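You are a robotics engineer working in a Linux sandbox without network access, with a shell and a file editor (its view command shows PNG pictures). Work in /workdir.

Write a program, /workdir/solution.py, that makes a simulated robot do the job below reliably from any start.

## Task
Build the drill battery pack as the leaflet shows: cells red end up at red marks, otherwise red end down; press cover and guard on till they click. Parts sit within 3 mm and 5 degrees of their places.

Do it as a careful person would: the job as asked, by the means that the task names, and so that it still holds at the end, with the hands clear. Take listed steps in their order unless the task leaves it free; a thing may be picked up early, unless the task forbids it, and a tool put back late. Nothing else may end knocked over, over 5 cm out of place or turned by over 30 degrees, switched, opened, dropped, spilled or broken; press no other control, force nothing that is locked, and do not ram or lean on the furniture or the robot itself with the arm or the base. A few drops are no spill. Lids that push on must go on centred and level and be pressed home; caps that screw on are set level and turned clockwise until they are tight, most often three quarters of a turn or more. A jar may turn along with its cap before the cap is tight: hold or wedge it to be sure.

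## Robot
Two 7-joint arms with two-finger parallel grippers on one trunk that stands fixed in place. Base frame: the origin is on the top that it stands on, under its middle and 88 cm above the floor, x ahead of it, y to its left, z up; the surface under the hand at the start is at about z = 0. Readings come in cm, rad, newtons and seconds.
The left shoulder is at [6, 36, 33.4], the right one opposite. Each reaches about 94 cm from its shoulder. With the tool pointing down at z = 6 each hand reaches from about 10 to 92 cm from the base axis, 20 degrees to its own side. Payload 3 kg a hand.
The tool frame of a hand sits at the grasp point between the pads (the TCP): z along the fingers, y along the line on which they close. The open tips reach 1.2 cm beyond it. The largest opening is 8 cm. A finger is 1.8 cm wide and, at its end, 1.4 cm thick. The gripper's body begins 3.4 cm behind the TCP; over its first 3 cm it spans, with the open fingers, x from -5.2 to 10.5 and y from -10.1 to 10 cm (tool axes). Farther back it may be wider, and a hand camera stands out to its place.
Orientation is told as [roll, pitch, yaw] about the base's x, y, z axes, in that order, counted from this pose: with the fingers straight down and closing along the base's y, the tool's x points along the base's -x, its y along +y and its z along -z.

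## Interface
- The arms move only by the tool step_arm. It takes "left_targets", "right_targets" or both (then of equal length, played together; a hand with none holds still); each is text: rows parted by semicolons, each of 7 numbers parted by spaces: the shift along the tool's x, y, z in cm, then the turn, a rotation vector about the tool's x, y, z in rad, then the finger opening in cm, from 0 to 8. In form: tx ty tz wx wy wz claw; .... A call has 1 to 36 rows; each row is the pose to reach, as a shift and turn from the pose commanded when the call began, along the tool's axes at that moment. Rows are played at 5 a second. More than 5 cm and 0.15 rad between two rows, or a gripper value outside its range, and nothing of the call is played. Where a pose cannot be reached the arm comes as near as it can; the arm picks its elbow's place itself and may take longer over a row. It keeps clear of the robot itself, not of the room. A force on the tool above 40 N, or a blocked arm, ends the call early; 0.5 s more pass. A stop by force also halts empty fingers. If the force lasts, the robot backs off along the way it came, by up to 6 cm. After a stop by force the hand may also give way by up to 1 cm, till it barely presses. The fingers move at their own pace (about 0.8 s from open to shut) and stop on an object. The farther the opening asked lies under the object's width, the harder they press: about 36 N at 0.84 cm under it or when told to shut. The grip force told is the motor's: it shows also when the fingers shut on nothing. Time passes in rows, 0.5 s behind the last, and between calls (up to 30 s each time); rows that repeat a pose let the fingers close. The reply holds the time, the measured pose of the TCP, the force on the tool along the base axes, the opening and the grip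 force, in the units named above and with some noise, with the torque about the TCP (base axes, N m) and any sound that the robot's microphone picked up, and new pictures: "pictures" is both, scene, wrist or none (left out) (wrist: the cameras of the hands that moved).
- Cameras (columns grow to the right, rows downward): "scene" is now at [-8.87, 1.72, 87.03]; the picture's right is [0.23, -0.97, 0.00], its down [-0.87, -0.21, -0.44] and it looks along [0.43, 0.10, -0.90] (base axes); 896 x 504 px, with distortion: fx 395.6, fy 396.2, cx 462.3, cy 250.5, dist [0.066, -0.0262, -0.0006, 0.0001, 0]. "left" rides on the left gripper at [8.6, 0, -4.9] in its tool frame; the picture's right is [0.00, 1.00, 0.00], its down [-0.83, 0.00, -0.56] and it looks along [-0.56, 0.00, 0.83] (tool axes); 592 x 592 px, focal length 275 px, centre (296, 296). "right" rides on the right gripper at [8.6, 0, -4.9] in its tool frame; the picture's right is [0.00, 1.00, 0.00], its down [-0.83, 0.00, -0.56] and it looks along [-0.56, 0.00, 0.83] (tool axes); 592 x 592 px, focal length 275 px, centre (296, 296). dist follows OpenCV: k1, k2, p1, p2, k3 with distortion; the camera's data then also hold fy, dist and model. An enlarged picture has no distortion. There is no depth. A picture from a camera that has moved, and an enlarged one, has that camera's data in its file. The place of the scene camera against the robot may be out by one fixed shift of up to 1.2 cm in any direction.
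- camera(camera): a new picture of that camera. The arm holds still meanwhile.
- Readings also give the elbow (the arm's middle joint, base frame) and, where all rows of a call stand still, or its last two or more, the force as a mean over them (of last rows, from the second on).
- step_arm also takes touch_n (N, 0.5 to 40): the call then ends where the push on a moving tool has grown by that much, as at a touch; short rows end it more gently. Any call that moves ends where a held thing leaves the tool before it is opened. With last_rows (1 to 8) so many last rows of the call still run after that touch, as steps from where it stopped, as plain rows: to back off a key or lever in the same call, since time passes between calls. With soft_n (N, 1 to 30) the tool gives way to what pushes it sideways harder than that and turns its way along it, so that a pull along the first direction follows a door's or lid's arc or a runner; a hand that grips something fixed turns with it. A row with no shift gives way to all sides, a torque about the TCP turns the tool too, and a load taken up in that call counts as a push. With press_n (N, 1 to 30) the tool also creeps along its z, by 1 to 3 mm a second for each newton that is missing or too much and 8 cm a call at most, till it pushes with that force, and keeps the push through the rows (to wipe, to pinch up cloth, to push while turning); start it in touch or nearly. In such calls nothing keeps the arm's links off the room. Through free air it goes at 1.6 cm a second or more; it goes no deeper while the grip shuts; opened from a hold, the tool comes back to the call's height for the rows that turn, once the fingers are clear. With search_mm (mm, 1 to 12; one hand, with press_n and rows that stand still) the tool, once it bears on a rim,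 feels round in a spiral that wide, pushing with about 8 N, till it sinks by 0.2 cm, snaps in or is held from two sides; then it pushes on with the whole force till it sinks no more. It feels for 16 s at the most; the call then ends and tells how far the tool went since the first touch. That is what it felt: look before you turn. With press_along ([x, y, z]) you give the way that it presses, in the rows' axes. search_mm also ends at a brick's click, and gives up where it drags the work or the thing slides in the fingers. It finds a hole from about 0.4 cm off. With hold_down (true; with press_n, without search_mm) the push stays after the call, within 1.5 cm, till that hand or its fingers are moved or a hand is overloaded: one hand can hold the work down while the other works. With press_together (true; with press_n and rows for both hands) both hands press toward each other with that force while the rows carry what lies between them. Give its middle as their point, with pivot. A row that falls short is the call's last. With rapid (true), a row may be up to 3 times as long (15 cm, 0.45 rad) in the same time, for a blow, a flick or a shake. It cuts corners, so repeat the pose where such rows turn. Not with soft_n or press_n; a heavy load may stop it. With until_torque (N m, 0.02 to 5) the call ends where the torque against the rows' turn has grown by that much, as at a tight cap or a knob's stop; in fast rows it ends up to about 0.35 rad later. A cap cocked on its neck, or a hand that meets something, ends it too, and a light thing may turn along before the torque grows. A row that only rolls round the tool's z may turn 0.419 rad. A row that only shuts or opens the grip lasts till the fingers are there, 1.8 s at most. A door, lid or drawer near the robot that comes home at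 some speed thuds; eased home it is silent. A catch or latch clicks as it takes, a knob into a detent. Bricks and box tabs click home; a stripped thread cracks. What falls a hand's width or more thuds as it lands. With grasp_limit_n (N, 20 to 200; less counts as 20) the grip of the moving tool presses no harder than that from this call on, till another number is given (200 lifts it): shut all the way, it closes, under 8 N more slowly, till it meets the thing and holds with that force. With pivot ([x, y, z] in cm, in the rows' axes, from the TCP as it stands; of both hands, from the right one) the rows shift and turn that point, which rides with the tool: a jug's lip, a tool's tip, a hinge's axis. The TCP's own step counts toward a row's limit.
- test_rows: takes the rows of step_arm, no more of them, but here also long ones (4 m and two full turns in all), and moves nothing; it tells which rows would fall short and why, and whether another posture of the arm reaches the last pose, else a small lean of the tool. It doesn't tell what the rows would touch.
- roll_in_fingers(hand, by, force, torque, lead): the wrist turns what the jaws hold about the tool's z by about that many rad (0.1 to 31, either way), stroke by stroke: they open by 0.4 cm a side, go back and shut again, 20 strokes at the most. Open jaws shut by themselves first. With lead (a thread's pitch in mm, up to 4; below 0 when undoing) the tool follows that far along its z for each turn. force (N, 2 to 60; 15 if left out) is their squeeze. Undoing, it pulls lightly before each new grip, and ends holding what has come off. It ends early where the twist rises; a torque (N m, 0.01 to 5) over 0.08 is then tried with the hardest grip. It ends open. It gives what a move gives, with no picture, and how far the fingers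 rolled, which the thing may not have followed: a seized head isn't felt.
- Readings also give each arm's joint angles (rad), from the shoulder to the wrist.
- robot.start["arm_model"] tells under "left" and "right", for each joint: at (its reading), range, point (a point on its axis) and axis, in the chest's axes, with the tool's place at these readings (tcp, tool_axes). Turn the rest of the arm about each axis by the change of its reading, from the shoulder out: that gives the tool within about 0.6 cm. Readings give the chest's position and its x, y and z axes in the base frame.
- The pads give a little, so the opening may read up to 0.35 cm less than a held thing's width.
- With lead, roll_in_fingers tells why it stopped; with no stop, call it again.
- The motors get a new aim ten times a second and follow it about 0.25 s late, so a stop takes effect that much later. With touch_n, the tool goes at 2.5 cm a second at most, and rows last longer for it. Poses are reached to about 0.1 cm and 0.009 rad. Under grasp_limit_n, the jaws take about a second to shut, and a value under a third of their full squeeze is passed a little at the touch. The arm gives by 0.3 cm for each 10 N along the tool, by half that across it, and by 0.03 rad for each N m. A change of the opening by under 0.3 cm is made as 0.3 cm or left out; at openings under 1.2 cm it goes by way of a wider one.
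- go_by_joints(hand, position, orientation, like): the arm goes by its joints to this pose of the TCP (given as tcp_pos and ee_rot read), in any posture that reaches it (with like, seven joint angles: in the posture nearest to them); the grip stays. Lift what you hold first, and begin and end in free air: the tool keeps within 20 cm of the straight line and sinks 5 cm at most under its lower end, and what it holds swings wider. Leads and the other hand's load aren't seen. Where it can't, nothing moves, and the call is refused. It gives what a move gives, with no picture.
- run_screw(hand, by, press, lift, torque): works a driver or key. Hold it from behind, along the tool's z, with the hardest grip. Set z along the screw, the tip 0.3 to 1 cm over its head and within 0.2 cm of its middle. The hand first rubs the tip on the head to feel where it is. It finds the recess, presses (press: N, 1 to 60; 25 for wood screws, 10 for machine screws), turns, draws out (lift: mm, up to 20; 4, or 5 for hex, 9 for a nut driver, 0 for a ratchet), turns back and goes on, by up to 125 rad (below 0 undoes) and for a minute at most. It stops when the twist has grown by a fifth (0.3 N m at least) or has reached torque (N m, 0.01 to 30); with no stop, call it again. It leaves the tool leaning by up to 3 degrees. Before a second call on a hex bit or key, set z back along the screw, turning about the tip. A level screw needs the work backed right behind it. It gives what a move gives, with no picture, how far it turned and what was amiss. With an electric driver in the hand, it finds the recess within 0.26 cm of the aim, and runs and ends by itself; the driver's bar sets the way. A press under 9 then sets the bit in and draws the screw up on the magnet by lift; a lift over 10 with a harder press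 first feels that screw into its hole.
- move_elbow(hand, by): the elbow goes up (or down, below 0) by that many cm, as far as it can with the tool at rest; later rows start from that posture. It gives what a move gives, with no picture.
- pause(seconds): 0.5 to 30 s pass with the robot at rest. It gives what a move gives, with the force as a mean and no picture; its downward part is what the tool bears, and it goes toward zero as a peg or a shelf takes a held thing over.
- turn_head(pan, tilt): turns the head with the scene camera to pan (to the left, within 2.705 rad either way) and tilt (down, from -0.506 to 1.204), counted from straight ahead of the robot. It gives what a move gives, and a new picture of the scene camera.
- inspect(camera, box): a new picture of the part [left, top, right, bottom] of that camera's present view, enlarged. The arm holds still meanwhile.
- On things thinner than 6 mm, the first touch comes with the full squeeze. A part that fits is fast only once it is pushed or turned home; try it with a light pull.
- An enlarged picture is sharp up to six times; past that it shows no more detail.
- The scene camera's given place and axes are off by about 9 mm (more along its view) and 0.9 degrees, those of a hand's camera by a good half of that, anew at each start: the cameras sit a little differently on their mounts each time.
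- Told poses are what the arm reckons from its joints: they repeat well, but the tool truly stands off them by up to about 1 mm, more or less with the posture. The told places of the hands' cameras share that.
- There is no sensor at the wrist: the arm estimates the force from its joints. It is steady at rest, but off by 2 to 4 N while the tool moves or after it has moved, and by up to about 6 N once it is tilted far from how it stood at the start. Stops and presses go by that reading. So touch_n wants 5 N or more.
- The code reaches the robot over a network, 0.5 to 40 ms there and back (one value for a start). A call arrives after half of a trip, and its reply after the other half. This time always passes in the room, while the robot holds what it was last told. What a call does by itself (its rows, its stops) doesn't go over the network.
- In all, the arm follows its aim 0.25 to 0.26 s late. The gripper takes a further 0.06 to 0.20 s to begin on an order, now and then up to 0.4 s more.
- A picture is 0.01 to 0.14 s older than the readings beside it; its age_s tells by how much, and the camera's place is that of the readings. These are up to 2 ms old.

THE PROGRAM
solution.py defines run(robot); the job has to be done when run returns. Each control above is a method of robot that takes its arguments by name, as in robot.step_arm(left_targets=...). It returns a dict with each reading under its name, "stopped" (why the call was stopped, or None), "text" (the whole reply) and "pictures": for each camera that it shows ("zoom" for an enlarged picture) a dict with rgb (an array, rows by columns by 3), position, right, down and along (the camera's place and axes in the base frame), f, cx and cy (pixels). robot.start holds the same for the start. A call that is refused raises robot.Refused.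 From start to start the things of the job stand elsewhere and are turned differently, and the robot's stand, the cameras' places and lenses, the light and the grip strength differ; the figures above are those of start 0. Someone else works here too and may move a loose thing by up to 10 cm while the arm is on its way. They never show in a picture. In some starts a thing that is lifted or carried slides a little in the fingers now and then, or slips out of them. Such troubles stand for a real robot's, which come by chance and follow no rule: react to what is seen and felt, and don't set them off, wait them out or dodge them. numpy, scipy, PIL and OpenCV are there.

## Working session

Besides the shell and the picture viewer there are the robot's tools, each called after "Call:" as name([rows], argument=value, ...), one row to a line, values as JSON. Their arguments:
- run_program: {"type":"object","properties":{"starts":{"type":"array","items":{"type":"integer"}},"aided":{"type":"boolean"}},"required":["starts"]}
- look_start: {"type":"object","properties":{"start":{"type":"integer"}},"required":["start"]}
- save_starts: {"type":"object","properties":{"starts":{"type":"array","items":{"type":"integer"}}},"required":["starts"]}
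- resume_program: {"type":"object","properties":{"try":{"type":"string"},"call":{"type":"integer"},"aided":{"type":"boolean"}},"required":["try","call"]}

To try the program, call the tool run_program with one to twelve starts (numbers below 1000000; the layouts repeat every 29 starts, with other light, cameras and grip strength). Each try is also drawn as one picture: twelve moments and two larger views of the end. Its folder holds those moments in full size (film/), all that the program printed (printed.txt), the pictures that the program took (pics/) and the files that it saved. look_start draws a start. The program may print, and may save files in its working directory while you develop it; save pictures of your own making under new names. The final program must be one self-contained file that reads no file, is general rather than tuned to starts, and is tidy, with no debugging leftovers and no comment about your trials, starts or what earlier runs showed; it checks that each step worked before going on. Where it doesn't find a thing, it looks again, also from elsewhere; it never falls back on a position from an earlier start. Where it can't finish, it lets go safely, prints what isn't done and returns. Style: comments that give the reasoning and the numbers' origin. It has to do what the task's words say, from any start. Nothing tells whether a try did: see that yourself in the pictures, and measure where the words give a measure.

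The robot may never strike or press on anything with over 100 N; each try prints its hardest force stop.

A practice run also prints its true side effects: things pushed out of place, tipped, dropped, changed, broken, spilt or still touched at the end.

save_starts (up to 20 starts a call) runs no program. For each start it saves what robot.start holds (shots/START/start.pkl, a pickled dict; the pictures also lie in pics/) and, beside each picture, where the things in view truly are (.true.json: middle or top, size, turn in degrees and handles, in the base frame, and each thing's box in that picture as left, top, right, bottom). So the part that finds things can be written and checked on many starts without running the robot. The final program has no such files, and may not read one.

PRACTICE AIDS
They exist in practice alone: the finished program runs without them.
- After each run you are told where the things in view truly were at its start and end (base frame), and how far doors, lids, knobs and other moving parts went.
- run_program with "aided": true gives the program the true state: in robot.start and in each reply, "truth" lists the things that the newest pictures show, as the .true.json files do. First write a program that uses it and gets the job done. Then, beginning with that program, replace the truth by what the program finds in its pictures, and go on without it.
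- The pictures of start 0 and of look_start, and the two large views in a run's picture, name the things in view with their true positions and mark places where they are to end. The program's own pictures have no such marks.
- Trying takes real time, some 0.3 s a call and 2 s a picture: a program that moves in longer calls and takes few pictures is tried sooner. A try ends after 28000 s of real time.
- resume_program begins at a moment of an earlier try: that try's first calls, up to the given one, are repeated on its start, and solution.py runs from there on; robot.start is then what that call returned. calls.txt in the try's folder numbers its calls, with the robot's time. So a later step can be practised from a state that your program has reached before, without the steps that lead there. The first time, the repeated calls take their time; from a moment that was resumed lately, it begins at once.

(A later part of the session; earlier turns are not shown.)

```bash
cd /workdir && cat src/d_arm.py
```

```text
# ---------------------------------------------------------------- the arms

LINK_SKIN = 6.5 * unit(block((-1, 1), (-1, 1), (-1, -0.01), 0.7))   # the links are about 13 cm thick
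HAND_TOP = np.array([(0, 0, -20.7)])                # where the last axis passes the wrist, in the tool frame


def hanging(tool):
    return tool[..., 2, 2] < -0.6


def angle_about(axis, start, end):
    """The angle about an axis from one direction to another."""
    return np.arctan2(np.cross(start, end) @ axis, (start * end).sum(-1) - (start @ axis) * (end @ axis))


def two_turns(outer, inner, start, end, flip):
    """The angles about two square axes that bring start to end; flip picks one of two answers."""
    a, b = end @ outer, start @ inner
    c = flip * np.sqrt((end ** 2).sum(-1) - a ** 2 - b ** 2)
    halfway = a[..., None] * outer + np.asarray(b)[..., None] * inner + c[..., None] * np.cross(outer, inner)
    return angle_about(outer, halfway, end), angle_about(inner, start, halfway)


class Arm:
    """One arm: its kinematics, its moves and its camera."""

    def __init__(self, robot, side):
        self.robot, self.side, self.camera = robot, side, Camera()
        model = robot.start['arm_model'][side]
        chest = pose(robot.start['chest position'], np.array(robot.start['chest axes']).T)
        self.rest, (self.low, self.high) = np.array(model['at']), np.array(model['range']).T
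        self.pivots, self.axes = apply(chest, model['point']), unit(np.array(model['axis']) @ chest[:3, :3].T)
        self.rest_tool = chest @ pose(model['tcp'], Rotation.from_matrix(np.array(model['tool_axes']).T).as_matrix())
        self.flange = apply(inverse(self.rest_tool), self.pivots[6])    # in the tool frame
        self.clicks = 0                                 # how many the microphone has heard in this arm's moves
        self.note(robot.start)
        self.aim, self.grip = self.tool, 8.0
        self.load = self.hold = self.first_hold = None  # the part in the fingers, how they hold it and how they took it
        self.case, self.parked = None, False            # the case's pose as this arm has measured it

    def note(self, reply):
        side = self.side
        self.tool = pose(reply[side + '_tcp_pos'], Rotation.from_euler('xyz', reply[side + '_ee_rot']).as_matrix() @ DOWN)
        self.joints, self.opening = np.array(reply[side + '_joint angles']), reply[side + '_opening']
        self.reply = reply
        self.clicks += any(line.startswith('heard') and ('snap' in line or 'click' in line) for line in reply['text'].split('\n'))

    # -- kinematics

    def forward(self, joints):
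        """Tool poses, joint pivots and joint axes for a batch of postures."""
        count = len(joints)
        spin, move = np.tile(np.eye(3), (count, 1, 1)), np.zeros((count, 3))
        pivots, axes = np.zeros((count, 7, 3)), np.zeros((count, 7, 3))
        for k, (pivot, axis) in enumerate(zip(self.pivots, self.axes)):
            pivots[:, k], axes[:, k] = spin @ pivot + move, spin @ axis
            spin = spin @ Rotation.from_rotvec(np.outer(joints[:, k] - self.rest[k], axis)).as_matrix()
            move = pivots[:, k] - spin @ pivot
        tools = np.tile(np.eye(4), (count, 1, 1))
        tools[:, :3, :3], tools[:, :3, 3] = spin @ self.rest_tool[:3, :3], spin @ self.rest_tool[:3, 3] + move
        return tools, pivots, axes

    def postures(self, goal):
        """All postures that reach a pose, in closed form, for every 0.04 rad of the last joint.

        Axes 1 to 3 meet in the shoulder and axes 5 and 6 in the wrist. So the distance between
        the two gives joint 4, the shoulder's bearing from the hand gives 5 and 6, and the turn
        that is left gives 1 to 3.
        """
        axes, (shoulder, elbow, wrist, flange) = self.axes, self.pivots[[0, 3, 4, 6]]
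        change = goal @ inverse(self.rest_tool)
        q7 = np.tile(np.arange(self.low[6], self.high[6], 0.04) - self.rest[6], 4)
        flips = np.repeat([[1, 1], [1, -1], [-1, 1], [-1, -1]], len(q7) // 4, axis=0).T
        seen = spins(axes[6], q7).apply(apply(inverse(change), shoulder) - flange) + flange - wrist
        upper, lower = shoulder - elbow, wrist - elbow
        with np.errstate(invalid='ignore'):             # NaN marks what is out of reach
            bend = np.arccos((upper @ upper + lower @ lower - (seen ** 2).sum(1)) / (2 * length(upper) * length(lower)))
            now = angle_about(axes[3], upper, lower) % (2 * PI)
            q4 = 2 * PI - bend - now
            q5, q6 = two_turns(axes[4], axes[5], seen, spins(axes[3], -q4).apply(upper) - lower, flips[0])
            left = Rotation.from_matrix(change[:3, :3]) * (
                spins(axes[3], q4) * spins(axes[4], q5) * spins(axes[5], q6) * spins(axes[6], q7)).inv()
            q1, q2 = two_turns(axes[0], axes[1], axes[2], left.apply(axes[2]), flips[1])
            q3 = angle_about(axes[2], axes[1], ((spins(axes[0], q1) * spins(axes[1], q2)).inv() * left).apply(axes[1]))
            joints = (np.c_[q1, q2, q3, q4, q5, q6, q7] + self.rest - self.low) % (2 * PI) + self.low
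            joints = joints[((joints > self.low + 0.04) & (joints < self.high - 0.04)).all(1)]
        # With the upper arm twisted round, swings go wide. With the wrist twisted round beyond a
        # hanging hand, the robot would soon meet its own body.
        joints = joints[(abs(joints[:, 2]) < 2.1) & ((abs(joints[:, 4]) < 1.6) | ~hanging(goal))]
        if min(length(point[:2] - shoulder[:2] * (1, -1)) for point in (goal[:3, 3], *apply(goal, HAND_TOP))) < 27:
            joints = joints[joints[:, 2] * np.sign(shoulder[1]) < -0.2]     # so near the other arm, it keeps the elbow forward
        return joints

    def strain(self, joints):
        """How far postures are from easy ones.

        Easy means elbow up, not stretched out, and 0.3 rad of room to every stop, for closer to
        a stop the arm starts to swing its elbow on its own. The last joint needs more, as it has
        to make up for any such swing.
        """
        _, q2, q3, q4, q5, _, _ = joints.T
        crowded = np.maximum(np.r_[[0.3] * 6, 0.55] - np.minimum(self.high - joints, joints - self.low), 0)
        return ((1.5 * np.sin(q2) * np.sin(q3)) ** 2 + (0.8 * q3) ** 2 + (0.4 * q5) ** 2
                + (5 * np.maximum(1.1 - q4, 0)) ** 2 + ((8 * crowded) ** 2).sum(-1))

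    def crowding(self, tools):
        """The costs of poses of the tool near an arm's base, where the robot keeps the hand off.

        By test_rows, the top of a hanging hand stays 29 from the axis of its own base and the rest
        of it 10. From the other base the forearm stays 22.5 and the hand 12. Each bound costs about 4.
        """
        own, other = self.pivots[0, :2], self.pivots[0, :2] * (1, -1)
        hand, top = apply_all(tools, HAND_POINTS)[..., :2], apply_all(tools, HAND_TOP)[..., :2]
        forearm = own + np.linspace(0.7, 1, 7)[:, None] * (top - own)
        gaps = np.array([np.linalg.norm(points - base, axis=2).min(1)
                         for points, base in ((top, own), (hand, own), (forearm, other), (hand, other))]).T
        costs = np.maximum(2 - (gaps - (29, 10, 22.5, 12)) / (1.5, 0.75, 1, 1), 0) ** 2
        return costs.sum(1) * hanging(tools)

    def porch(self, tool):
        """A low pose moved out to 24 from the nearer base, where the hand can rise past that arm's shoulder."""
        away = (tool[:3, 3] - abs(self.pivots[0]) * (1, np.sign(tool[1, 3]), 1)) * (1, 1, 0)
        return shift(*unit(away) * max(24 - length(away), 0)) @ tool if tool[2, 3] < 24 else tool

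    def posture(self, goal, near=None, chart=None):
        """The easiest posture for a pose, near a given one and clear of what the chart shows, or None."""
        choice = self.postures(goal)
        choice = choice[np.argsort(self.strain(choice) + (0 if near is None else 3 * ((choice - near) ** 2).sum(1)))[:30]]
        if chart and len(choice):
            choice = choice[chart.room(self.link_points(choice)) > 1]
        return choice[0] if len(choice) else None

    def descent(self, goal, chart, limit):
        """The strain of coming straight down to a pose and a posture from which to begin, if that stays under the limit.

        The way can be harder on the arm than its end. The arm follows it with the least motion, so
        it cannot be counted on to flip its wrist over, or to turn any joint by over 0.8 rad in 7 cm.
        """
        above = [shift(z=rise) @ tool for rise, tool in ((7, goal), (14, goal), (25, self.porch(goal)))]
        line = [self.posture(goal, self.posture(above[0]), chart)]
        for tool in above[:3 if goal[2, 3] < 20 else 1]:
            if line[-1] is not None and self.strain(np.array(line)).max() < limit:
                line.append(self.posture(tool, line[-1]))
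        if line[-1] is None:
            return np.inf, None
        strain = self.strain(np.array(line)).max() + (3 * max(abs(np.diff(line, axis=0)).max(initial=0) - 0.8, 0)) ** 2
        return strain, line[len(line) // 2] if strain < limit else None

    def link_points(self, joints):
        """Points under and beside the wrist, the housing behind the hand and the forearm, for a batch of postures."""
        tools, pivots, axes = self.forward(joints)
        elbow, wrist, flange = pivots[:, 3], pivots[:, 4], pivots[:, 6]
        middles = [flange, flange - 12 * tools[:, :3, 2], wrist, wrist + 6 * axes[:, 5], wrist - 6 * axes[:, 5]]
        middles += [wrist + share * (elbow - wrist) for share in (0.25, 0.5, 0.75)]
        return (np.stack(middles, 1)[:, :, None] + LINK_SKIN).reshape(len(joints), -1, 3)

    # -- moves

    def rows(self, goals, pace, hold=0):
        """Rows along straight lines through the goals, pace cm a row at most."""
        poses, last = [], self.aim
        for goal in goals:
            way = between(last, goal)
            count = max(1, int(np.ceil(max(length(way[:3]) / pace, length(way[3:]) / 0.13))))
            poses += [last @ step(way * (k + 1) / count) for k in range(count)]
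            last = goal
        return poses + [last] * hold

    def text(self, poses):
        return {self.side + '_targets': ';'.join(' '.join('%.4f' % v for v in (*between(self.aim, row), self.grip))
                                                 for row in poses)}

    def can_glide(self, *goals):
        return 'fall short' not in self.robot.test_rows(**self.text(goals))['text']

    def glide(self, *goals, pace=3.0, hold=0, **options):
        """Straight moves. Returns whether the tool got there without a stop."""
        poses = self.rows(goals, pace, hold)
        for first in range(0, len(poses), 36):
            part = poses[first:first + 36]
            self.note(self.robot.step_arm(**self.text(part), **options))
            lag = between(part[-1], self.tool)
            there, short = length(lag[:3]) < 0.2 and length(lag[3:]) < 0.015, 'out of reach' in self.reply['text']
            arrived = not self.reply['stopped'] and (there or not short)    # a last row that fell short may catch up
            # Rows count from the commanded pose, which is only known while the tool follows it.
            self.aim = part[-1] if arrived and there and not short else self.tool
            if not arrived:
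                return False
        return True

    def push(self, force, rows, **options):
        """Presses straight down for so many rows."""
        self.note(self.robot.step_arm(**self.text([self.aim] * rows), press_n=force,
                                      press_along=(-self.aim[2, :3]).tolist(), **options))
        self.aim = self.tool

        self.grip = opening
        self.glide(self.aim, hold=1)

    def swing(self, goal, joints):
        """A move by joints. Returns whether the tool got there, or None if the robot refused the move."""
        axes = goal[:3, :3] @ DOWN
        yaw = heading(axes)
        level = turn(z=-yaw)[:3, :3] @ axes
        angles = np.arctan2(-level[1, 2], level[1, 1]), np.arctan2(-level[2, 0], level[0, 0]), yaw
        try:
            self.note(self.robot.go_by_joints(hand=self.side, position=goal[:3, 3].tolist(), like=joints.tolist(),
                                              orientation=[float(angle) for angle in angles]))
        except self.robot.Refused:
            return None
        arrived = length(between(goal, self.tool)[:3]) < 0.3 and not self.reply['stopped']
        self.aim = goal if arrived else self.tool
        return arrived

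    def untwist(self):
        """Undoes the twist that straight moves may wind into the upper arm, and that no ordinary swing takes out.

        With the upper arm upright, joints 1 and 3 can turn against each other while the hand hangs
        almost still, 40 above the middle of the bench.
        """
        twist, roll = self.joints[[2, 6]]
        for joints in ((0.8 - twist, 0, twist, 1.9, 0, 1.24, roll), (0.8, -0.3, 0, 2.2, 0, 1.24, roll)) if abs(twist) > 1.5 else ():
            joints = np.clip(joints, self.low + 0.1, self.high - 0.1)
            self.swing(self.forward(joints[None])[0][0], joints)

    def look(self, points=None):
        """A picture: the whole view, or enlarged to just hold these points."""
        if points is None:
            picture = self.robot.camera(camera=self.side)['pictures'][self.side]
        else:
            whole = self.robot.start['pictures'][self.side]
            size = whole['rgb'].shape[0]
            spots = View(whole, self.tool, self.opening, self.camera).project(points)
            half = int(np.clip(np.ptp(spots, axis=0).max() / 2 + 5, size / 8, size / 2))
            x, y = np.clip((spots.min(0) + spots.max(0)) / 2, half, size - half).astype(int).tolist()
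            picture = self.robot.inspect(camera=self.side, box=[x - half, y - half, x + half, y + half])['pictures']['zoom']
        return self.view(picture)

    def view(self, picture):
        # The camera's told axes have more digits than the tool's, so they give the tool's turn.
        axes = Rotation.from_matrix(np.array([picture['right'], picture['down'], picture['along']]).T).as_matrix()
        return View(picture, pose(self.tool[:3, 3], axes @ CAMERA_AXES.T), self.opening, self.camera)
```

```bash
cd /workdir && cat src/e_plan.py; cat t_plan.py
```

```text
# ---------------------------------------------------------------- planning

# A way to hold a part: its pose in the tool frame, its width between the pads, how much wider the
# fingers open to take it, and a cost.
Hold = namedtuple('Hold', 'frame width gap cost')
Hold.opening = property(lambda hold: min(hold.width + hold.gap, 8))
# A pose of one arm for taking or leaving a part.
Stand = namedtuple('Stand', 'cost arm hold tool joints')
NOWHERE = Stand(np.inf, None, None, None, None)
# Which part to move, and the stands at which that begins and ends.
Route = namedtuple('Route', 'cost part pick place')

CELL_GRIP = 2.2                     # room for the fingertips along a cell: half its length, and less than stands out of a pocket
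# Gaps. With the narrow one a finger fits between the two rows of cells, the loose one spans the
# guard's diagonal, and the full one opens the hand all the way.
NARROW, WIDE, LOOSE, FULL = 0.6, 1.4, 2.6, 8
PITCHES = (0, 0.25, -0.25, -0.35, 0.45, -0.45, -0.53, 0.65, 0.75)
# Costs for keeping none, one, two, ... of the chart's margins.
FINGER_COSTS = np.array([np.inf, 1.5, 0.6, 0.1, 0, 0])
HAND_COSTS = np.array([np.inf, 8, 3, 1, 0.3, 0])
HANDOVER_COST, DETOUR_COST, WORST_COST = 2.5, 3, 30
# A finger that pushes a part starts this far short of it. A shove moves it by once or twice the width of the box on the hand.
RUN_UP, SHOVES = 0.5, (3.5, 7.0)


def tip_depth(pitch):
    """How far the fingertips' lowest edge lies under the TCP, with 0.25 to spare."""
    return TIP * np.cos(pitch) + 0.9 * abs(np.sin(pitch)) + 0.25


def cell_hold(red_free, lean=0.0, offset=0.0, grip=CELL_GRIP):
    """A cell held by one end; the other end leans this far from the tool's z, away from the camera."""
    frame = turn(y=-lean) @ shift(offset, 0, CELL_HALF - grip + tip_depth(lean)) @ turn(x=0 if red_free else PI)
    return Hold(frame, 2 * CELL_R, WIDE, 0.0)


def box_of(guard):
    """The guard as a box on whichever face it lies: its middle with z turned up, in its own frame, and its half size."""
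    axes = max((turn(x=x * PI / 2, y=y * PI / 2) for x, y in ((0, 0), (2, 0), (1, 0), (-1, 0), (0, 1), (0, -1))),
               key=lambda axes: (guard.frame @ axes)[2, 2])
    return middle('guard') @ axes, abs(axes[:3, :3].T) @ (*GUARD_HALF, GUARD_TOP / 2)


def box_hold(box, half, quarter, pitch=0.0, rise=0.0, back=0.0):
    """A box held from above, 2 deep at most. The grip may be higher, or farther back on the side that the hand leans to."""
    place = back * np.sign(pitch), 0, max(half[2] - 2, tip_depth(pitch) - half[2]) + rise
    return Hold(inverse(box @ turn(z=quarter * PI / 2) @ tool_pose(place, 0, pitch)), 2 * half[1 - quarter % 2], WIDE,
                4 * pitch ** 2 + 4 * rise + 2.5 * back)


def holds(part):
    """The ways to hold a part as it lies. Leaning gains reach and room; a deep grip outlasts a slide."""
    if part.kind == 'cell' and part.upright:
        ways = [cell_hold(part.frame[2, 2] < 0, lean)._replace(cost=4 * lean ** 2 + 2 * (lean < 0))
                for lean in (0, 0.25, -0.2, 0.45, 0.65)]
    elif part.kind == 'cell':
        ways = [cell_hold(red_free, PI / 2 - pitch, tip_depth(pitch) - CELL_R + rise, grip)
                ._replace(cost=2 * pitch ** 2 + 4 * rise + 2 * abs(CELL_GRIP - grip))
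                for pitch, rise, grip, red_free in product((0, 0.15, 0.25, 0.32, 0.36, 0.4, 0.44, 0.6, 0.8), (0, 0.3, 0.5),
                                                           (2.6, CELL_GRIP, 1.9, 1.6), (False, True))]
    elif part.kind == 'guard':
        box, half = box_of(part)                        # on its side it is taken high, so that its foot can be set down first
        ways = [box_hold(box, half, quarter, pitch, rise + 1.5 * (half[2] - GUARD_TOP / 2), back)
                for pitch, rise, back, quarter in product(PITCHES, (0, 0.35, 0.6), (0, 0.8, 1.5), range(4)) if pitch or not back]
    else:
        x, half, _, low, high, _ = SHAPES[part.kind][-1]    # the tower or the chimney
        ways = [box_hold(shift(x, 0, (low + high) / 2), (*half, (high - low) / 2), quarter, pitch)
                for pitch, quarter in product(PITCHES, range(4))]
    extra = {NARROW: 3, LOOSE: 3, FULL: 4} if part.kind == 'guard' or part.kind == 'cell' and not part.upright else {NARROW: 3}
    return ways + [way._replace(gap=gap, cost=way.cost + cost) for gap, cost in extra.items() for way in ways]


def alike(part, hold):
    """The poses as which a part can be taken from above with this hold, and their costs.

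    A cell looks the same in many. And fingers that are wide apart may come down askew or off to
    one side, where the hand has more room, since they turn and sweep a light part as they close.
    """
    ways = [(part.frame, 0)]
    if part.kind == 'cell' and part.upright:
        ways = [(frame, 0) for frame in spun(part.frame, 24)]
    elif part.kind == 'cell':
        level = part.frame @ turn(z=np.arctan2(-part.frame[2, 1], -part.frame[2, 0]))   # its x points down
        yaws = (0.2, -0.2, 0.4, -0.4) if hold.gap == LOOSE else (0, 0.08, -0.08, 0.16, -0.16) if hold.gap == FULL else (0,)
        ways = [(level @ turn(x=yaw) @ turn(z=roll), 6 * yaw ** 2) for yaw in yaws for roll in (0, 0.08, -0.08)]
    elif part.kind == 'guard' and hold.gap >= LOOSE:    # far askew, it would jam on two corners and spring out later
        box = box_of(part)[0]
        now = part.frame @ box                          # and if it leans on an edge, a sweep may tip it over
        ways = [(shift(*now[:3, 3]) @ turn(z=heading(now) + yaw) @ inverse(box), 24 * yaw ** 2 + 4 * (hold.gap == FULL and now[2, 2] < 0.99))
                for yaw in np.linspace(-0.6, 0.6, 13)]
    if hold.gap == FULL:
        aside = ((hold.opening - hold.width) / 2 - RUN_UP) * hold.frame[1, :3]          # along the tool's y
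        ways = [(frame @ shift(*share * aside), cost) for frame, cost in ways for share in (0.6, -0.6, 1, -1)]
    return zip(*ways)


def stand_costs(tools, opening, chart):
    """The costs of poses of the tool for coming close to things."""
    return (FINGER_COSTS[chart.room(apply_all(tools, finger_points(opening)), 0)]
            + HAND_COSTS[chart.room(apply_all(tools, HAND_POINTS))])


def headroom(points, height, chart):
    """How many of the chart's margins stay clear straight above these points, from a height on."""
    return chart.room(np.maximum(points, (-np.inf, -np.inf, height)), 0)


def sidestep(tool, hold, kind, chart):
    """The level shift that takes a part, just raised, from under whatever hangs over it or the shut fingers."""
    load, hand = apply(tool @ hold.frame, skin(kind, 0.8)), apply(tool, HAND_POINTS)
    held = np.r_[load, apply(tool, finger_points(hold.width))]
    best, most = np.zeros(3), (headroom(held, load[:, 2].max(), chart), np.inf)
    for distance, way in product((1.2, 2.4, 3.6), spun(np.eye(4), 16)) if most[0] < 3 else ():
        move = distance * way[:3, 0]
        rooms = chart.room(held + move, 0), chart.room(hand + np.linspace(0, move, 7)[1:, None], 0).min()
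        if (min(rooms), max(rooms)) > most:
            best, most = move, (min(rooms), max(rooms))
    return best


def best_stand(arm, hold, frames, opening, chart, limit=WORST_COST, avoid=(), extras=0):
    """The cheapest clear and reachable pose with the held part at one of the frames, which may cost extras.

    Room is quick to look up and postures are slow to find, so the search goes in the order of
    room and ends where no later pose can gain 0.4 on the best one.
    """
    tools = np.reshape(frames, (-1, 4, 4)) @ inverse(hold.frame)
    span = np.linalg.norm(apply_all(tools, arm.flange[None])[:, 0] - arm.pivots[0], axis=1)
    possible = (span < 86) & (tools[:, 2, 2] < 0.9)     # stretched out, the arm spans 86 to its flange
    tools, span = tools[possible], span[possible]
    if not len(tools):
        return NOWHERE
    costs = (stand_costs(tools, opening, chart) + arm.crowding(tools) + np.broadcast_to(extras, possible.shape)[possible]
             + 4 * np.maximum(tools[:, 2, 2], 0)                                # pointing up, the wrist hangs low
             + 0.1 * (1 - tools[:, :3, 0] @ arm.aim[:3, 0]))                    # a short turn is quicker
    for side, tried in avoid:                           # after a failure, another turn of the hand, and then the other arm
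        if side == arm.side:
            costs += 5 * (np.linalg.norm((tools - tried) * (5, 5, 5, 1), axis=(1, 2)) < 2.5)
            costs += 2 * (np.linalg.norm(tools[:, :3, 3] - tried[:3, 3], axis=1) < 4)
    best = NOWHERE
    for k in np.argsort(costs + 0.01 * abs(span - 50)):
        if costs[k] + 0.4 > min(best.cost, limit):
            break
        strain, joints = arm.descent(tools[k], chart, min(best.cost, limit) - costs[k])
        if joints is not None:
            best = Stand(costs[k] + strain, arm, hold, tools[k], joints)
    return best


def free_end(kind, hold):
    """1 if a held part's z points away from the hand, else -1."""
    return np.sign(hold.frame[:3, 2] @ (hold.frame @ middle(kind))[:3, 3])


def other_end(kind, hold):
    """How the second hand holds a part that it has taken by the free end.

    On the guard it has the other two sides. On a cell 0.4 is left between the hands' fingertips.
    """
    if kind == 'guard':
        return box_hold(middle(kind), (*GUARD_HALF, GUARD_TOP / 2), int(abs(hold.frame[1, 1]) > 0.7))
    way = free_end(kind, hold)
    tips = way * apply(inverse(hold.frame), [(-0.9, 0, TIP), (0.9, 0, TIP)])[:, 2]
    return cell_hold(way < 0, grip=min(CELL_GRIP, CELL_HALF - tips.max() - 0.15))


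def best_route(arms, scene, parts, goals, avoid, limit=WORST_COST, exact=True):
    """The cheapest route of one of the parts to one of the goals, or None.

    If the two stands are of different arms, the part changes hands in between, which turns it over.
    """
    chart, best, places = Chart(scene), None, {}

    def place_for(arm, hold):
        key = arm.side, hold.frame.round(3).tobytes()
        if key not in places:
            places[key] = best_stand(arm, hold, goals, hold.width + NARROW / 2, chart)
        return places[key]

    def serves(part, hold):
        # The guard is too small to show its lean in the fingers, so for the pack it is taken level, square and centred.
        return not exact or part.kind != 'guard' or (part.frame[2, 2] > 0.997 and hold.gap < LOOSE
                                                     and length(inverse(hold.frame)[:2, 3]) < 0.1)

    def changes_hands(part):
        return (False, True) if part.kind == 'cell' else (part.kind == 'guard' and part.frame[2, 2] < -0.7,)

    parts = sorted(parts, key=lambda part: length(part.frame[:2, 3] - scene.case[:2, 3]))
    options = [(hold.cost + HANDOVER_COST * (giver is not taker), part, hold, giver, taker)
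               for part in parts for hold in holds(part) for giver, taker in product(arms, arms)
               if serves(part, hold) and (giver is not taker) in changes_hands(part)]
    for cost, part, hold, giver, taker in sorted(options, key=lambda option: option[0]):
        if cost + 0.4 > limit:
            break
        place = place_for(taker, hold if giver is taker else other_end(part.kind, hold))
        cost += place.cost
        if cost + 0.4 < limit:
            frames, extras = alike(part, hold)
            pick = best_stand(giver, hold, frames, hold.opening, chart, limit - cost, avoid, np.array(extras))
            if pick.arm:
                limit = cost + pick.cost
                best = Route(limit, part, pick, place)
    return best


def shoves(arms, scene, part, avoid):
    """The stands from which one finger of the open hand can push a part aside, each with the way it goes.

    The hand is then off to one side, and higher than in a grip, the more so as it rolls onto that
    finger. So it keeps clear of what hangs over the part.
    """
    if part.kind in ('plate', 'cover') or part.kind == 'cell' and part.upright:
        return []
    chart, found = Chart(scene, [part]), []
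    for way in spun(shift(*(part.frame @ middle(part.kind))[:3, 3]) @ turn(z=heading(scene.case)), 12):    # the push goes along its y
        body = apply(inverse(way) @ part.frame, skin(part.kind, 0.8))
        # The fingertip's lowest corner pushes, best low down and at the part's middle. A finger's
        # face lies 4 from the hand's middle, and its back 5.4.
        options = list(product((0, 0.8, -0.8), (-0.5, -0.15, 0.2), ((4, 0), (4, 0.3), (-5.4, 0)), (0, PI), PITCHES))
        tools = np.array([way @ shift(x, body[:, 1].min() - RUN_UP, z) @ turn(x=roll) @ tool_pose((0, face, 0), yaw, pitch)
                          @ shift(0.9 * np.sign(pitch), 0, -TIP) for x, z, (face, roll), yaw, pitch in options])
        costs, worst = np.array([0.5 * abs(x) + z + 0.5 + 2 * roll for x, z, (_, roll), _, _ in options]), 0
        for distance in np.arange(0, RUN_UP + max(SHOVES) + 0.1, 0.5):
            moved = shift(*distance * way[:3, 1])
            worst = np.maximum(worst, stand_costs(moved @ tools, 8, chart))
            if distance - RUN_UP in SHOVES and chart.room(apply(moved @ way, 0.5 * body), 0):     # the part needs room too
                easy = tools[costs + worst < (costs + worst).min() + 0.5]
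                stand = min((best_stand(arm, Hold(np.eye(4), 8, 0, 0), easy, 8, chart, avoid=avoid) for arm in arms),
                            key=lambda each: each.cost)
                if stand.arm:
                    found.append((stand._replace(cost=max(stand.cost, (costs + worst).min())), (distance - RUN_UP) * way[:3, 1]))
    return found


def meetings(giver, taker, chart):
    """Pairs of stands, the easiest first, at which the taker has the free end of the giver's load."""
    hold = other_end(giver.load.kind, giver.hold)
    body = cKDTree(apply(inverse(giver.hold.frame), HAND_POINTS))
    rolls = [roll for roll in (0, PI)                   # the hands stay 1.5 cm apart
             if body.query(apply(turn(z=roll) @ inverse(hold.frame), HAND_POINTS))[0].min() > 1.5]
    # The free end points across to the taker's side, midway between the two arms.
    across = np.sign(taker.pivots[0, 1]) * free_end(giver.load.kind, giver.hold)
    found = []
    for slope, slant, (x, z) in product((0, 0.5, -0.5), (0, 0.5, -0.5), ((38, 30), (34, 32))):
        if sum(give.cost + take.cost < 2.5 for give, take in found) > 3:
            break
        for frame in spun(shift(x, 0, z) @ turn(z=slant) @ turn(x=slope - across * PI / 2), 8):
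            give = best_stand(giver, giver.hold, [frame], 4, chart, 5)
            if give.arm:
                take = best_stand(taker, hold, [frame @ turn(z=roll) for roll in rolls], 4, chart, 5)
                if take.arm:
                    found.append((give, take))
    return sorted(found, key=lambda pair: pair[0].cost + pair[1].cost)


def free_spots(arms, scene, part, anyhow=False):
    """Poses for a part on level wood, where a hand can take it again: fit for use, or else anyhow."""
    chart = Chart(scene, [part])
    grid = apply(at_height(scene.case, 0), block((-40, 44), (-6, 22), (0, 0), 1.5))
    axes = turn(z=heading(scene.case))
    half = np.add(SHAPES[part.kind][0][1], 0.5 if part.kind in ('plate', 'cover') else 1.3)
    plan = grid[:, None] + apply(axes, block((-half[0], half[0]), (-half[1], half[1]), (0.3, 0.3), 0.8))
    on_board = scene.inside(BOARD, plan)
    grid[:, 2] = BOARD_TOP * on_board.any(1)
    plan[..., 2] += grid[:, 2:]
    grid = grid[(chart.room(plan, 0) > 1) & (on_board.all(1) == on_board.any(1))]
    turns = [np.array([shift(*spot) for spot in grid]) @ way @ tool_pose((0, 0, tip_depth(0))) for way in spun(axes, 4)]
    costs = np.minimum([stand_costs(tools, 5, chart) + np.min([arm.crowding(tools) for arm in arms], 0) for tools in turns], 3)
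    costs = 3 * costs.min(0) + costs.sum(0) + np.linalg.norm(grid[:, :2] - (36, 5), axis=1) / 15    # midway between the arms
    spots = []
    for spot in grid[np.argsort(costs)]:
        if len(spots) < 4 and all(length(spot - other) > 5 for other in spots):
            spots.append(spot)
    rests = [turn()]
    if part.kind == 'cell':
        rests += [turn(x=PI)] + [turn(y=PI / 2)] * anyhow
    elif part.kind == 'guard' and abs(part.frame[2, 2]) < 0.7:  # from its side it is stood on one edge, and falls flat
        rests = [way @ turn(x=0.6) @ inverse(way) for way in spun(turn(), 4)]
    elif part.kind == 'guard' and anyhow:
        rests += [turn(x=PI)]
    rests = [shift(z=-apply(rest, skin(part.kind, 0.8))[:, 2].min()) @ rest for rest in rests]
    return [frame @ rest for spot in spots for rest in rests
            for frame in spun(shift(*spot) @ axes, 12 if part.kind in ('cell', 'guard') else 2)]
# offline planning of the whole job from a state pkl (uses Job.do with stubs)
from t_meet import *
exec(open('/workdir/src/f_job.py').read())
def desc(s):
    z=s.tool[:3,2]; return '%s c%.1f tilt%.2f yaw%.0f%s'%(s.arm.side[0].upper(),s.cost,np.arccos(np.clip(-z[2],-1,1)),np.degrees(np.arctan2(-s.tool[1,0],-s.tool[0,0])),'' if s.hold.gap==WIDE else ' gap%.1f'%s.hold.gap)
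def plan_all(k,sc,thr=4):
    r=Rb(); r.start=pickle.load(open(f'shots/{k%29}/start.pkl','rb')); job=Job(r); job.scene=sc; arms=job.arms
    job.red_up={(c,r):(c%2==0)==(r<0) for r in (1,-1) for c in range(-2,3)}; t0=time.time(); txt=[]; T=[t0]; cur={}
    def dt(): T.append(time.time()); return T[-1]-T[-2]
    def fetch(route):
        cost,part,pick,place=route; extra=''; d=dt()
        if pick.arm is not place.arm:
            pick.arm.hold=pick.hold; pick.arm.load=part; m=meetings(pick.arm,place.arm,Chart(sc)); extra=' meet %d %.1f'%(len(m),m[0][0].cost+m[0][1].cost if m else -1)
        mv=sidestep(shift(z=1.2)@pick.tool,pick.hold,part.kind,Chart(sc,[part]))
        if mv.any(): extra+=' SIDE %s'%mv.round(1)
        if mv.any() or cost-2.5*(pick.arm is not place.arm)>thr or 'meet 0' in extra: txt.append('   %.1f %s (%.0f,%.0f%s) %s -> %s%s [%.0fs]'%(cost,part.kind,*part.frame[:2,3],'' if part.upright else ' lying',desc(pick),desc(place),extra,d))
        part.frame=place.tool@place.hold.frame; place.arm.aim=place.tool; cur['p']=part; dt(); return place.arm
    def fit_in(arm,step): sc.parts.remove(cur['p']); sc.packed[step]=cur['p']
    def aside(arm,spots): 
        p=cur['p']; txt.append('     aside at %s z %s'%(p.frame[:3,3].round(1),p.frame[:3,2].round(2)))
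        if p.kind=='guard' and p.frame[2,2]>0: p.frame=shift(*p.frame[:2,3],.9*sc.inside(BOARD,p.frame[:2,3]))@turn(z=heading(p.frame))
    def shove(part,stand,way): txt.append('   SHOVE %s %s by %s %s tcp %s [%.0fs]'%(part.kind,part.frame[:3,3].round(1),way.round(2),desc(stand),(stand.tool[:3,3].round(1),stand.tool[:3,1].round(2)),dt())); part.frame=shift(*way)@part.frame
    job.fetch,job.fit_in,job.set_aside,job.shove=fetch,fit_in,aside,shove
    for step in job.steps_left():
        if not sc.packed: job.free_tucked(); txt.append('   -- %.0fs'%dt())
        if step=='plate': job.free_guard(); txt.append('   -- %.0fs'%dt())
        try: job.do(step)
        except Trouble as e: txt.append('   FAIL %s %s'%(step,e))
    print(k%29,'%.0fs'%(time.time()-t0)); print('\n'.join(txt),flush=True)
if __name__=='__main__':
    for f in sys.argv[1:]:
        if f.isdigit(): f=f'tmp/st/start{f}/state.pkl'
        sc=scene_of(f); k=int(f.split('start')[1].split('/')[0])
        plan_all(k,sc)
```

```bash
cd /workdir && (time python t_plan.py 0 2 30 32 34 35 36 37 38 39 40 42 43 48 49 51 52 55 > tmp/plan_a.txt 2>&1) 2>tmp/time_a.txt & 
cd /workdir && (time python t_plan.py 56 57 60 84 89 113 118 119 124 136 178 179 180 185 186 189 190 191 206 > tmp/plan_b.txt 2>&1) 2> tmp/time_b.txt; wait; cat /workdir/tmp/time_a.txt /workdir/tmp/time_b.txt; head -c 3000 /workdir/tmp/plan_a.txt
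```

```text
Still running in the background as job /tmp/bash_jobs.1000/f35f6647b4d2 (pid 14390).
```

```bash
cd /workdir && cat src/f_job.py | sed -n 1,330p
```

```text
# ---------------------------------------------------------------- the job

# Heights of the parts' frames in the finished pack, over the case's top face.
SEATS = {'cell': 0.15, 'plate': 2.3, 'cover': -1.1, 'guard': 6.1}
# How far over its seat a part is measured in the hand: clear of the pack even if it has slid and tipped.
HOVERS = {'cell': 6, 'plate': 5, 'cover': 11, 'guard': 3}
# A part that stops higher than this over its seat has caught on a rim.
CAUGHT = {'cell': 0.5, 'plate': 0.35, 'cover': 0.9, 'guard': 0.9}
TOUCH = 8                           # N; the force reading wanders by up to 4 N while the tool moves
CLEAR = 16                          # at this height the hand is over all parts, and still under the shoulders

# Where the hands look from: x and y from the case's middle, z, yaw, pitch. Close-ups of the case
# from three sides calibrate the camera; wide views from both long sides of the board show the parts,
# and slanting ones from its two ends show how high the things behind it are.
FIRST_LOOKS = {'left': [(38, 19, 28, 0, 0.4), (38, 5, 34, 0, 0.4), (38, 32, 38, 0, 0.4)],
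               'right': [(36, 2, 30, 0, 0.3), (36, -15, 34, 0, 0.3), (36, 20, 34, 0, 0.3)]}
CLOSE_UPS = {'left': [(9, -5, 17, 0, 0.5), (6, -6, 20, -PI / 2, 0), (7, -3, 20, -PI, 0)],
             'right': [(6, -7, 14, 0, 0.6), (3.6, 0.4, 16, PI / 2, 0), (-0.8, 0, 16, PI, 0)]}
WIDE_VIEWS = {'left': [(13, 24, 34, -PI, 0.1), (10, 34, 38, -0.7 * PI, 0.2), (8, 28, 36, 0, 0.4), (1, 27, 46, 0, 0.45)],
              'right': [(13, 13, 30, PI, 0.1), (11.5, -5, 30, PI, 0), (10, -26, 30, 0.8 * PI, 0), (0, -22, 38, 0, 0.45),
                        (-2, 8, 38, 0, 0.45)]}
TOP_VIEW = (6, 0, 20, 0, 0.6)       # at this pitch the camera looks straight down


class Lost(Trouble):
    """A part is not where it was thought to be."""


class Job:
    def __init__(self, robot):
        self.robot = robot
        self.arms = self.right, self.left = Arm(robot, 'right'), Arm(robot, 'left')
        self.scene, self.red_up = None, {}              # red_up tells each pocket's mark, by (column, row)
        self.avoid = []                                 # grips that went wrong
        self.unclicked = []                             # parts that are in place but have not clicked

    def other(self, arm):
        return self.left if arm is self.right else self.right

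    # -- getting about

    def glide(self, arm, *goals, **options):
        arrived = arm.glide(*goals, **options)
        self.check_load(arm)
        return arrived

    def check_load(self, arm):
        if arm.load and arm.opening < arm.hold.width - 0.7:
            part, arm.load = arm.load, None
            raise Lost(f'the {part.kind} slipped out of the {arm.side} hand')

    def outfit(self, arm):
        """Points on a hand and on its load, which may have slid, in the tool frame."""
        if not arm.load:
            return np.r_[HAND_POINTS, finger_points(arm.grip)]
        load = apply(arm.hold.frame, skin(arm.load.kind, 0.8))
        return np.r_[HAND_POINTS, finger_points(arm.hold.width), load + (0, 0, 1.5)]

    def way_up(self, arm, height):
        """The poses by which a hand gets to a height: up over the parts, away from the bases, and on."""
        low, porch = max(arm.aim[2, 3], CLEAR), arm.porch(arm.aim)
        return at_height(arm.aim, low), at_height(porch, low), at_height(porch, max(low, height))

    def swing_over(self, arm, goal, joints=None):
        """Lifts the hand and swings it above the goal at the lowest clear height; returns whether there is one."""
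        other, points = self.other(arm), self.outfit(arm)
        chart = Chart(self.scene, [arm.load, other.load]) if self.scene else None
        beside = cKDTree(apply(other.tool, self.outfit(other)))

        def clear(first, last, needed):
            path = np.linspace(first, last, 3 + int(14 * abs(last - first).max()))
            tools = arm.forward(path)[0]
            swept = apply_all(tools, points)
            under_way = np.linalg.norm(tools[:, None, :2, 3] - tools[[0, -1], :2, 3], axis=2).min(1) > 12
            return (not (swept[under_way, :, 0] > FAR_SIDE).any()
                    and (not chart or min(chart.room(swept).min(), chart.room(arm.link_points(path)).min() + 3) >= needed)
                    and beside.query(swept.reshape(-1, 3), distance_upper_bound=2)[0].min() > 2)

        refused, low, porch = set(), max(goal[2, 3], CLEAR), arm.porch(goal)
        for needed, height in product((4, 2), (CLEAR, 22, 30, 40)):
            way, end = self.way_up(arm, height), at_height(porch, max(low, height))
            rising = length(way[-1] - arm.aim) > 0.3
            first, last = arm.posture(way[-1], arm.joints) if rising else arm.joints, arm.posture(end, joints)
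            if first is None or last is None or height in refused or not clear(first, last, needed):
                continue
            if rising and not arm.can_glide(*way):
                continue
            arm.parked = False
            if rising and not self.glide(arm, *way, pace=4):
                raise Trouble(f'the {arm.side} hand was stopped on its way up')
            if not clear(arm.joints, last, needed):     # the arm has chosen another posture than was foreseen
                continue
            arrived = arm.swing(end, last)
            self.check_load(arm)
            if arrived and length(porch - goal) > 0.3:
                arrived = self.glide(arm, at_height(porch, low), at_height(goal, low))
            if arrived:
                return True
            if arrived is not None:
                raise (Lost if arm.reply['stopped'] else Trouble)(f'the {arm.side} hand did not get where it was sent')
            refused.add(height)
        return False

    def slant_up(self, arm):
        """Rises aslant, in the clearest direction, where the robot's own body bars the way straight up."""
        if not self.scene or arm.can_glide(*self.way_up(arm, 30)):
            return
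        chart, points = Chart(self.scene, [arm.load]), self.outfit(arm)
        ends = [shift(*6 * way[:2, 0], rise) @ arm.aim for rise in (8, 3) for way in spun(np.eye(4), 8)]
        rooms = [chart.room(apply_all(np.linspace(arm.aim, end, 9)[1:], points), 0).min() for end in ends]
        for room, end in sorted(zip(rooms, ends), key=lambda pair: -pair[0]):
            if room and arm.can_glide(end, at_height(end, max(30, end[2, 3]))):
                self.glide(arm, end, pace=1, touch_n=TOUCH)
                return

    def travel(self, arm, goal, joints=None):
        """Brings the hand above the goal. Where one swing would go too wide, it does its turning close to the robot."""
        hub = 34, 0.45 * arm.pivots[0, 1], 38
        stops = [(pose(hub, arm.aim[:3, :3]), arm.joints), (pose(hub, goal[:3, :3]), joints), (pose(hub, DOWN), None)]
        while not self.swing_over(arm, goal, joints):
            if not stops:                               # a straight line always stays narrow, so the next try starts better
                self.slant_up(arm)
                self.glide(arm, *self.way_up(arm, 30), pose(hub, arm.aim[:3, :3]))
                arm.untwist()
                raise Trouble(f'the {arm.side} hand has no clear way')
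            self.swing_over(arm, *stops.pop(0))

    def park(self, arm):
        """Takes an arm high up and out to its own side."""
        if not arm.parked:
            self.travel(arm, tool_pose((28, 1.55 * arm.pivots[0, 1], 48)))
            arm.parked = True

    # -- looking

    def visit(self, arm, spot, origin, lift=0):
        """Goes to a looking place; returns whether it could."""
        x, y, z, yaw, pitch = spot
        self.park(self.other(arm))
        try:
            self.travel(arm, tool_pose((origin[0] + x, origin[1] + y, z + lift), yaw, pitch))
        except Trouble:
            return False
        return True

    def calibrate(self, arm, lift):
        """Finds the case, and from it the camera's mount and white balance. Returns the wide views taken.

        The close-ups give the mount's place. Its roll shows best in the wide views, which lie far apart.
        """
        for spot in FIRST_LOOKS[arm.side]:
            if arm.case is None and self.visit(arm, spot, (0, 0), lift):
                first = arm.look()
                arm.case = find_case(first, (spot[0] - 6, spot[1]), 30)
        if arm.case is None:
            raise Trouble('the case is nowhere to be seen')
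        sightings, misses = [], []

        def sight(view):
            rough = find_case(view, arm.case[:2, 3], 10)
            if rough is not None:
                seen, share = fit_part([view], 'case', rough, [1, 1, 1, 0.1, 0.1, 0.1], (0.5, 0.25, 0.12, 0.08))
                if share > 0.7:
                    sightings.append((view, inverse(view.frame) @ seen))
                    arm.case, miss = calibrate(arm.camera, sightings)
                    misses.append(miss)
            return view

        sight(first)
        close = [sight(arm.look(apply(arm.case, block((-9, 9), (-5, 5), (0, 0), 20))))
                 for spot in CLOSE_UPS[arm.side] if self.visit(arm, spot, arm.case[:2, 3], lift)]
        wide = [first] + [sight(view) for view in self.look_around(arm, lift)]
        if len(close) < 2 or len(sightings) < 4 or misses[-1] > 0.12:
            raise Trouble(f'the {arm.side} camera could not be calibrated')
        colours = mark_colours(close, arm.case)
        self.red_up = {pocket: green < 0.6 * red for pocket, (red, green, _) in colours.items()}
        white = np.median([colour for pocket, colour in colours.items() if not self.red_up[pocket]], axis=0)
        arm.camera.balance = np.float32(white.mean() / white)
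        return wide

    def look_around(self, arm, lift):
        return [arm.look() for spot in WIDE_VIEWS[arm.side] if self.visit(arm, spot, arm.case[:2, 3], lift)]

    def survey(self, lift):
        """The first look at everything. The start pictures count too."""
        for arm in self.arms:
            arm.case, arm.camera = None, Camera()
        views = [arm.view(self.robot.start['pictures'][arm.side]) for arm in self.arms
                 if length(arm.tool[:3, 3] - self.robot.start[arm.side + '_tcp_pos']) < 0.01]
        for arm in self.arms:                           # straight back, away from the machines
            if arm.aim[0, 3] > 40:
                arm.glide(shift(x=38 - arm.aim[0, 3]) @ arm.aim, pace=4)
        for arm in (self.left, self.right):
            views += self.calibrate(arm, lift)
        self.scene = Scene(self.right.case)
        self.find_parts(views, [])

    def find_parts(self, views, known):
        """Finds the loose parts anew, other than the known ones; returns whether none is missing."""
        scene = self.scene
        scene.parts = list(known)
        for kind, count in COUNTS.items():
            scene.find(views, kind, count - sum(part.kind == kind for part in [*scene.packed.values(), *known]))
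        scene.carve(views)
        return len(scene.parts) + len(scene.packed) == sum(COUNTS.values())

    def check_cells(self):
        """Sees from above which pockets are filled rightly, and returns the cells that are upside down."""
        arm, wrong = self.right, []
        if not self.visit(arm, TOP_VIEW, arm.case[:2, 3]):
            raise Trouble('the case cannot be looked into')
        views = [arm.look(apply(arm.case, block((-9, 9), (-5, 5), (0, 3), 20)))]
        for pocket, red_up in self.red_up.items():
            seat = self.seats(pocket)[0]
            upright = shift(*seat[:3, 3])
            # Each end shows its colour in a ring between its contact and its rim. Blur takes up to half of the thin green one.
            green, red = (shown(views, apply(upright, ring((radius + CELL_R) / 2, CELL_HALF)), colour) > 0.3
                          for radius, colour in zip(CONTACT_R, ('green', 'red')))
            contact = apply(upright, ring(0.25, CELL_HALF))
            if (red or green) and shown(views, contact, 'grey') - shown(views, contact, 'dark') < 0.5:
                continue                                # a dropped cell lies across the pocket and hides it
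            self.scene.packed.pop(pocket, None)
            if red if red_up else green:
                self.scene.packed[pocket] = Part('cell', seat)
            elif red or green:
                wrong.append(Part('cell', seat @ turn(x=PI)))
        return wrong

    def look_again(self, failures):
        """A new survey, from a little higher each time. The second arm joins in if a part is missing or trouble lasts."""
        wrong = [] if 'plate' in self.scene.packed else self.check_cells()
        views = []
        for arm in self.arms:
            views += self.look_around(arm, 2 * (failures - 1))
            if self.find_parts(views, wrong) and failures < 2:
                break

    def find_held(self, viewer, holder):
        """Measures where the holder's part sits in its fingers, for it may have slid and tipped.

        Returns whether the part could be made out.
        """
        kind, tool, held = holder.load.kind, holder.tool, holder.hold.frame
        points = apply(tool @ held, skin(kind, 0.8))
        view = viewer.look(np.r_[points + 1, points - (1, 1, 2)])
        reaches, axes = (0.6, 0.3, 0.15, 0.08), tool[:3, :3]
        if kind == 'guard':
            # It is too small to show how far it has tipped, so it only passes if it has not moved.
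            # From so near, glare and shade may spoil its colour, so it may pass by its edges alone.
            best = max((fit_part([view], kind, tool @ held, [0.15, 0.05, 0.15, 0.005, 0.01, 0.005], reaches[1:], axes, coloured=coloured)
                        for coloured in (True, False)), key=lambda each: each[1])
            found = best[1] > (0.8 if viewer is holder else 0.5)        # from the other hand, a finger hides one side
        else:
            # Pads that hold it well leave it free only to move along their faces. Mostly it has not moved at all.
            fits = [fit_part([view], kind, tool @ held, [0.5, 0.08, 0.5, 0.01, 0.2, 0.01], reaches[first:], axes) for first in (2, 0)]
            best = fits[int(fits[1][1] > fits[0][1] + 0.02)]
            for sag, across, pivot, along in product((0, 0.15, -0.15), (0, 0.7, -0.7), (0, 0.25, -0.25), (0, 0.7, 1.4)):
                if best[1] < 0.75:
                    guess = tool @ turn(x=sag, y=pivot) @ shift(across, 0, along) @ held
                    fit = fit_part([view], kind, guess, [0.5, 0.3, 0.5, 0.1, 0.2, 0.03], reaches, axes)
                    best = max(best, fit, key=lambda each: each[1])
            found = best[1] > 0.5
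        frame = best[0]
        if kind == 'cell':                              # blur makes so slim a thing look thicker, and so up to 2.5 % nearer
            ray = (frame - view.frame)[:3, 3]
            nearer = (tool @ held - frame)[:3, 3] @ ray / (ray @ ray)
            frame = shift(*ray * np.clip(nearer, 0, 0.025)) @ frame
        if found:
            holder.hold = holder.hold._replace(frame=inverse(tool) @ frame)
        return found

    # -- taking and leaving

    def reach(self, part, stand):
        """Looks at a part from just above, in case it has been moved, and brings the fingers down beside it.

        Returns the hold that they will have.
        """
        arm, hold = stand.arm, stand.hold
        self.park(self.other(arm))
        self.travel(arm, shift(z=6) @ stand.tool, stand.joints)
        arm.grip = hold.opening
        if not arm.glide(shift(z=6) @ stand.tool, hold=1):
            raise Trouble(f'the {arm.side} hand did not get above the {part.kind}')
        view = arm.look()
        frame, share = self.scene.refit(view, part)
        if share < 0.5 or length(frame[:3, 3] - part.frame[:3, 3]) > 1.5:
            raise Lost(f'the {part.kind} is not where it was')
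        exact = frame @ inverse(part.frame) @ stand.tool
        back = (stand.tool - exact)[:3, 3]              # where room is tight, the pads may be up to 0.4 off instead
        part.frame = frame
        self.scene.carve([view])
        chart = Chart(self.scene)
        for slack in np.linspace(0, back * min(1, 0.4 / max(length(back), 0.01)), 4):
            stand = best_stand(arm, hold, [shift(*slack) @ exact @ hold.frame], arm.grip, chart)
            if stand.arm:
                break
        if not stand.arm or not arm.can_glide(shift(z=5) @ stand.tool, stand.tool):
            raise Trouble(f'there is no room to take the {part.kind} this way')
        if not arm.glide(shift(z=5) @ stand.tool, stand.tool, pace=1, hold=1, touch_n=TOUCH):
            raise Lost(f'the {arm.side} hand touched something on its way to the {part.kind}')
        x, _, z = between(stand.tool, exact)[:3]        # along y the fingers bring it to the middle
        return hold._replace(frame=shift(x, 0, z) @ hold.frame)

    def shove(self, part, stand, move):
        """Pushes a part aside, slowly so that it does not roll on."""
        arm = stand.arm
        self.avoid.append((arm.side, stand.tool))
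        self.reach(part, stand)
        start, way = arm.aim, unit(move)
        arm.glide(shift(*move + way * RUN_UP) @ start, pace=0.25, hold=1, touch_n=TOUCH)
        part.frame = shift(*way * max((arm.tool - start)[:3, 3] @ way - RUN_UP, 0)) @ part.frame
        if not arm.glide(shift(*-way) @ arm.aim, shift(*-way) @ shift(z=6) @ arm.aim, pace=1):
            raise Lost(f'the {arm.side} hand did not get clear of the {part.kind}')
        self.avoid.pop()

    def grasp(self, arm, part, hold):
        arm.set_grip(0)
        over = 0.2                                      # the pads give, so the opening reads low rather than high
        if part.kind == 'guard' and hold.gap >= LOOSE:  # it may stay askew, up to its diagonal, and slip square later
            hold, over = hold._replace(width=2 * min(GUARD_HALF)), 1.6
        elif part.kind == 'guard' and abs(arm.opening - hold.width) > 0.22:
            # Its sides differ by only 0.4, so the fingers tell better than a picture which they have.
            hold = hold._replace(frame=hold.frame @ turn(z=PI / 2), width=2 * sum(GUARD_HALF) - hold.width)
        if not -0.4 < arm.opening - hold.width < over:
            arm.set_grip(hold.opening)
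            raise Lost(f'the {arm.side} hand did not get hold of the {part.kind}')
        arm.load, arm.hold, arm.first_hold = part, hold, hold
```

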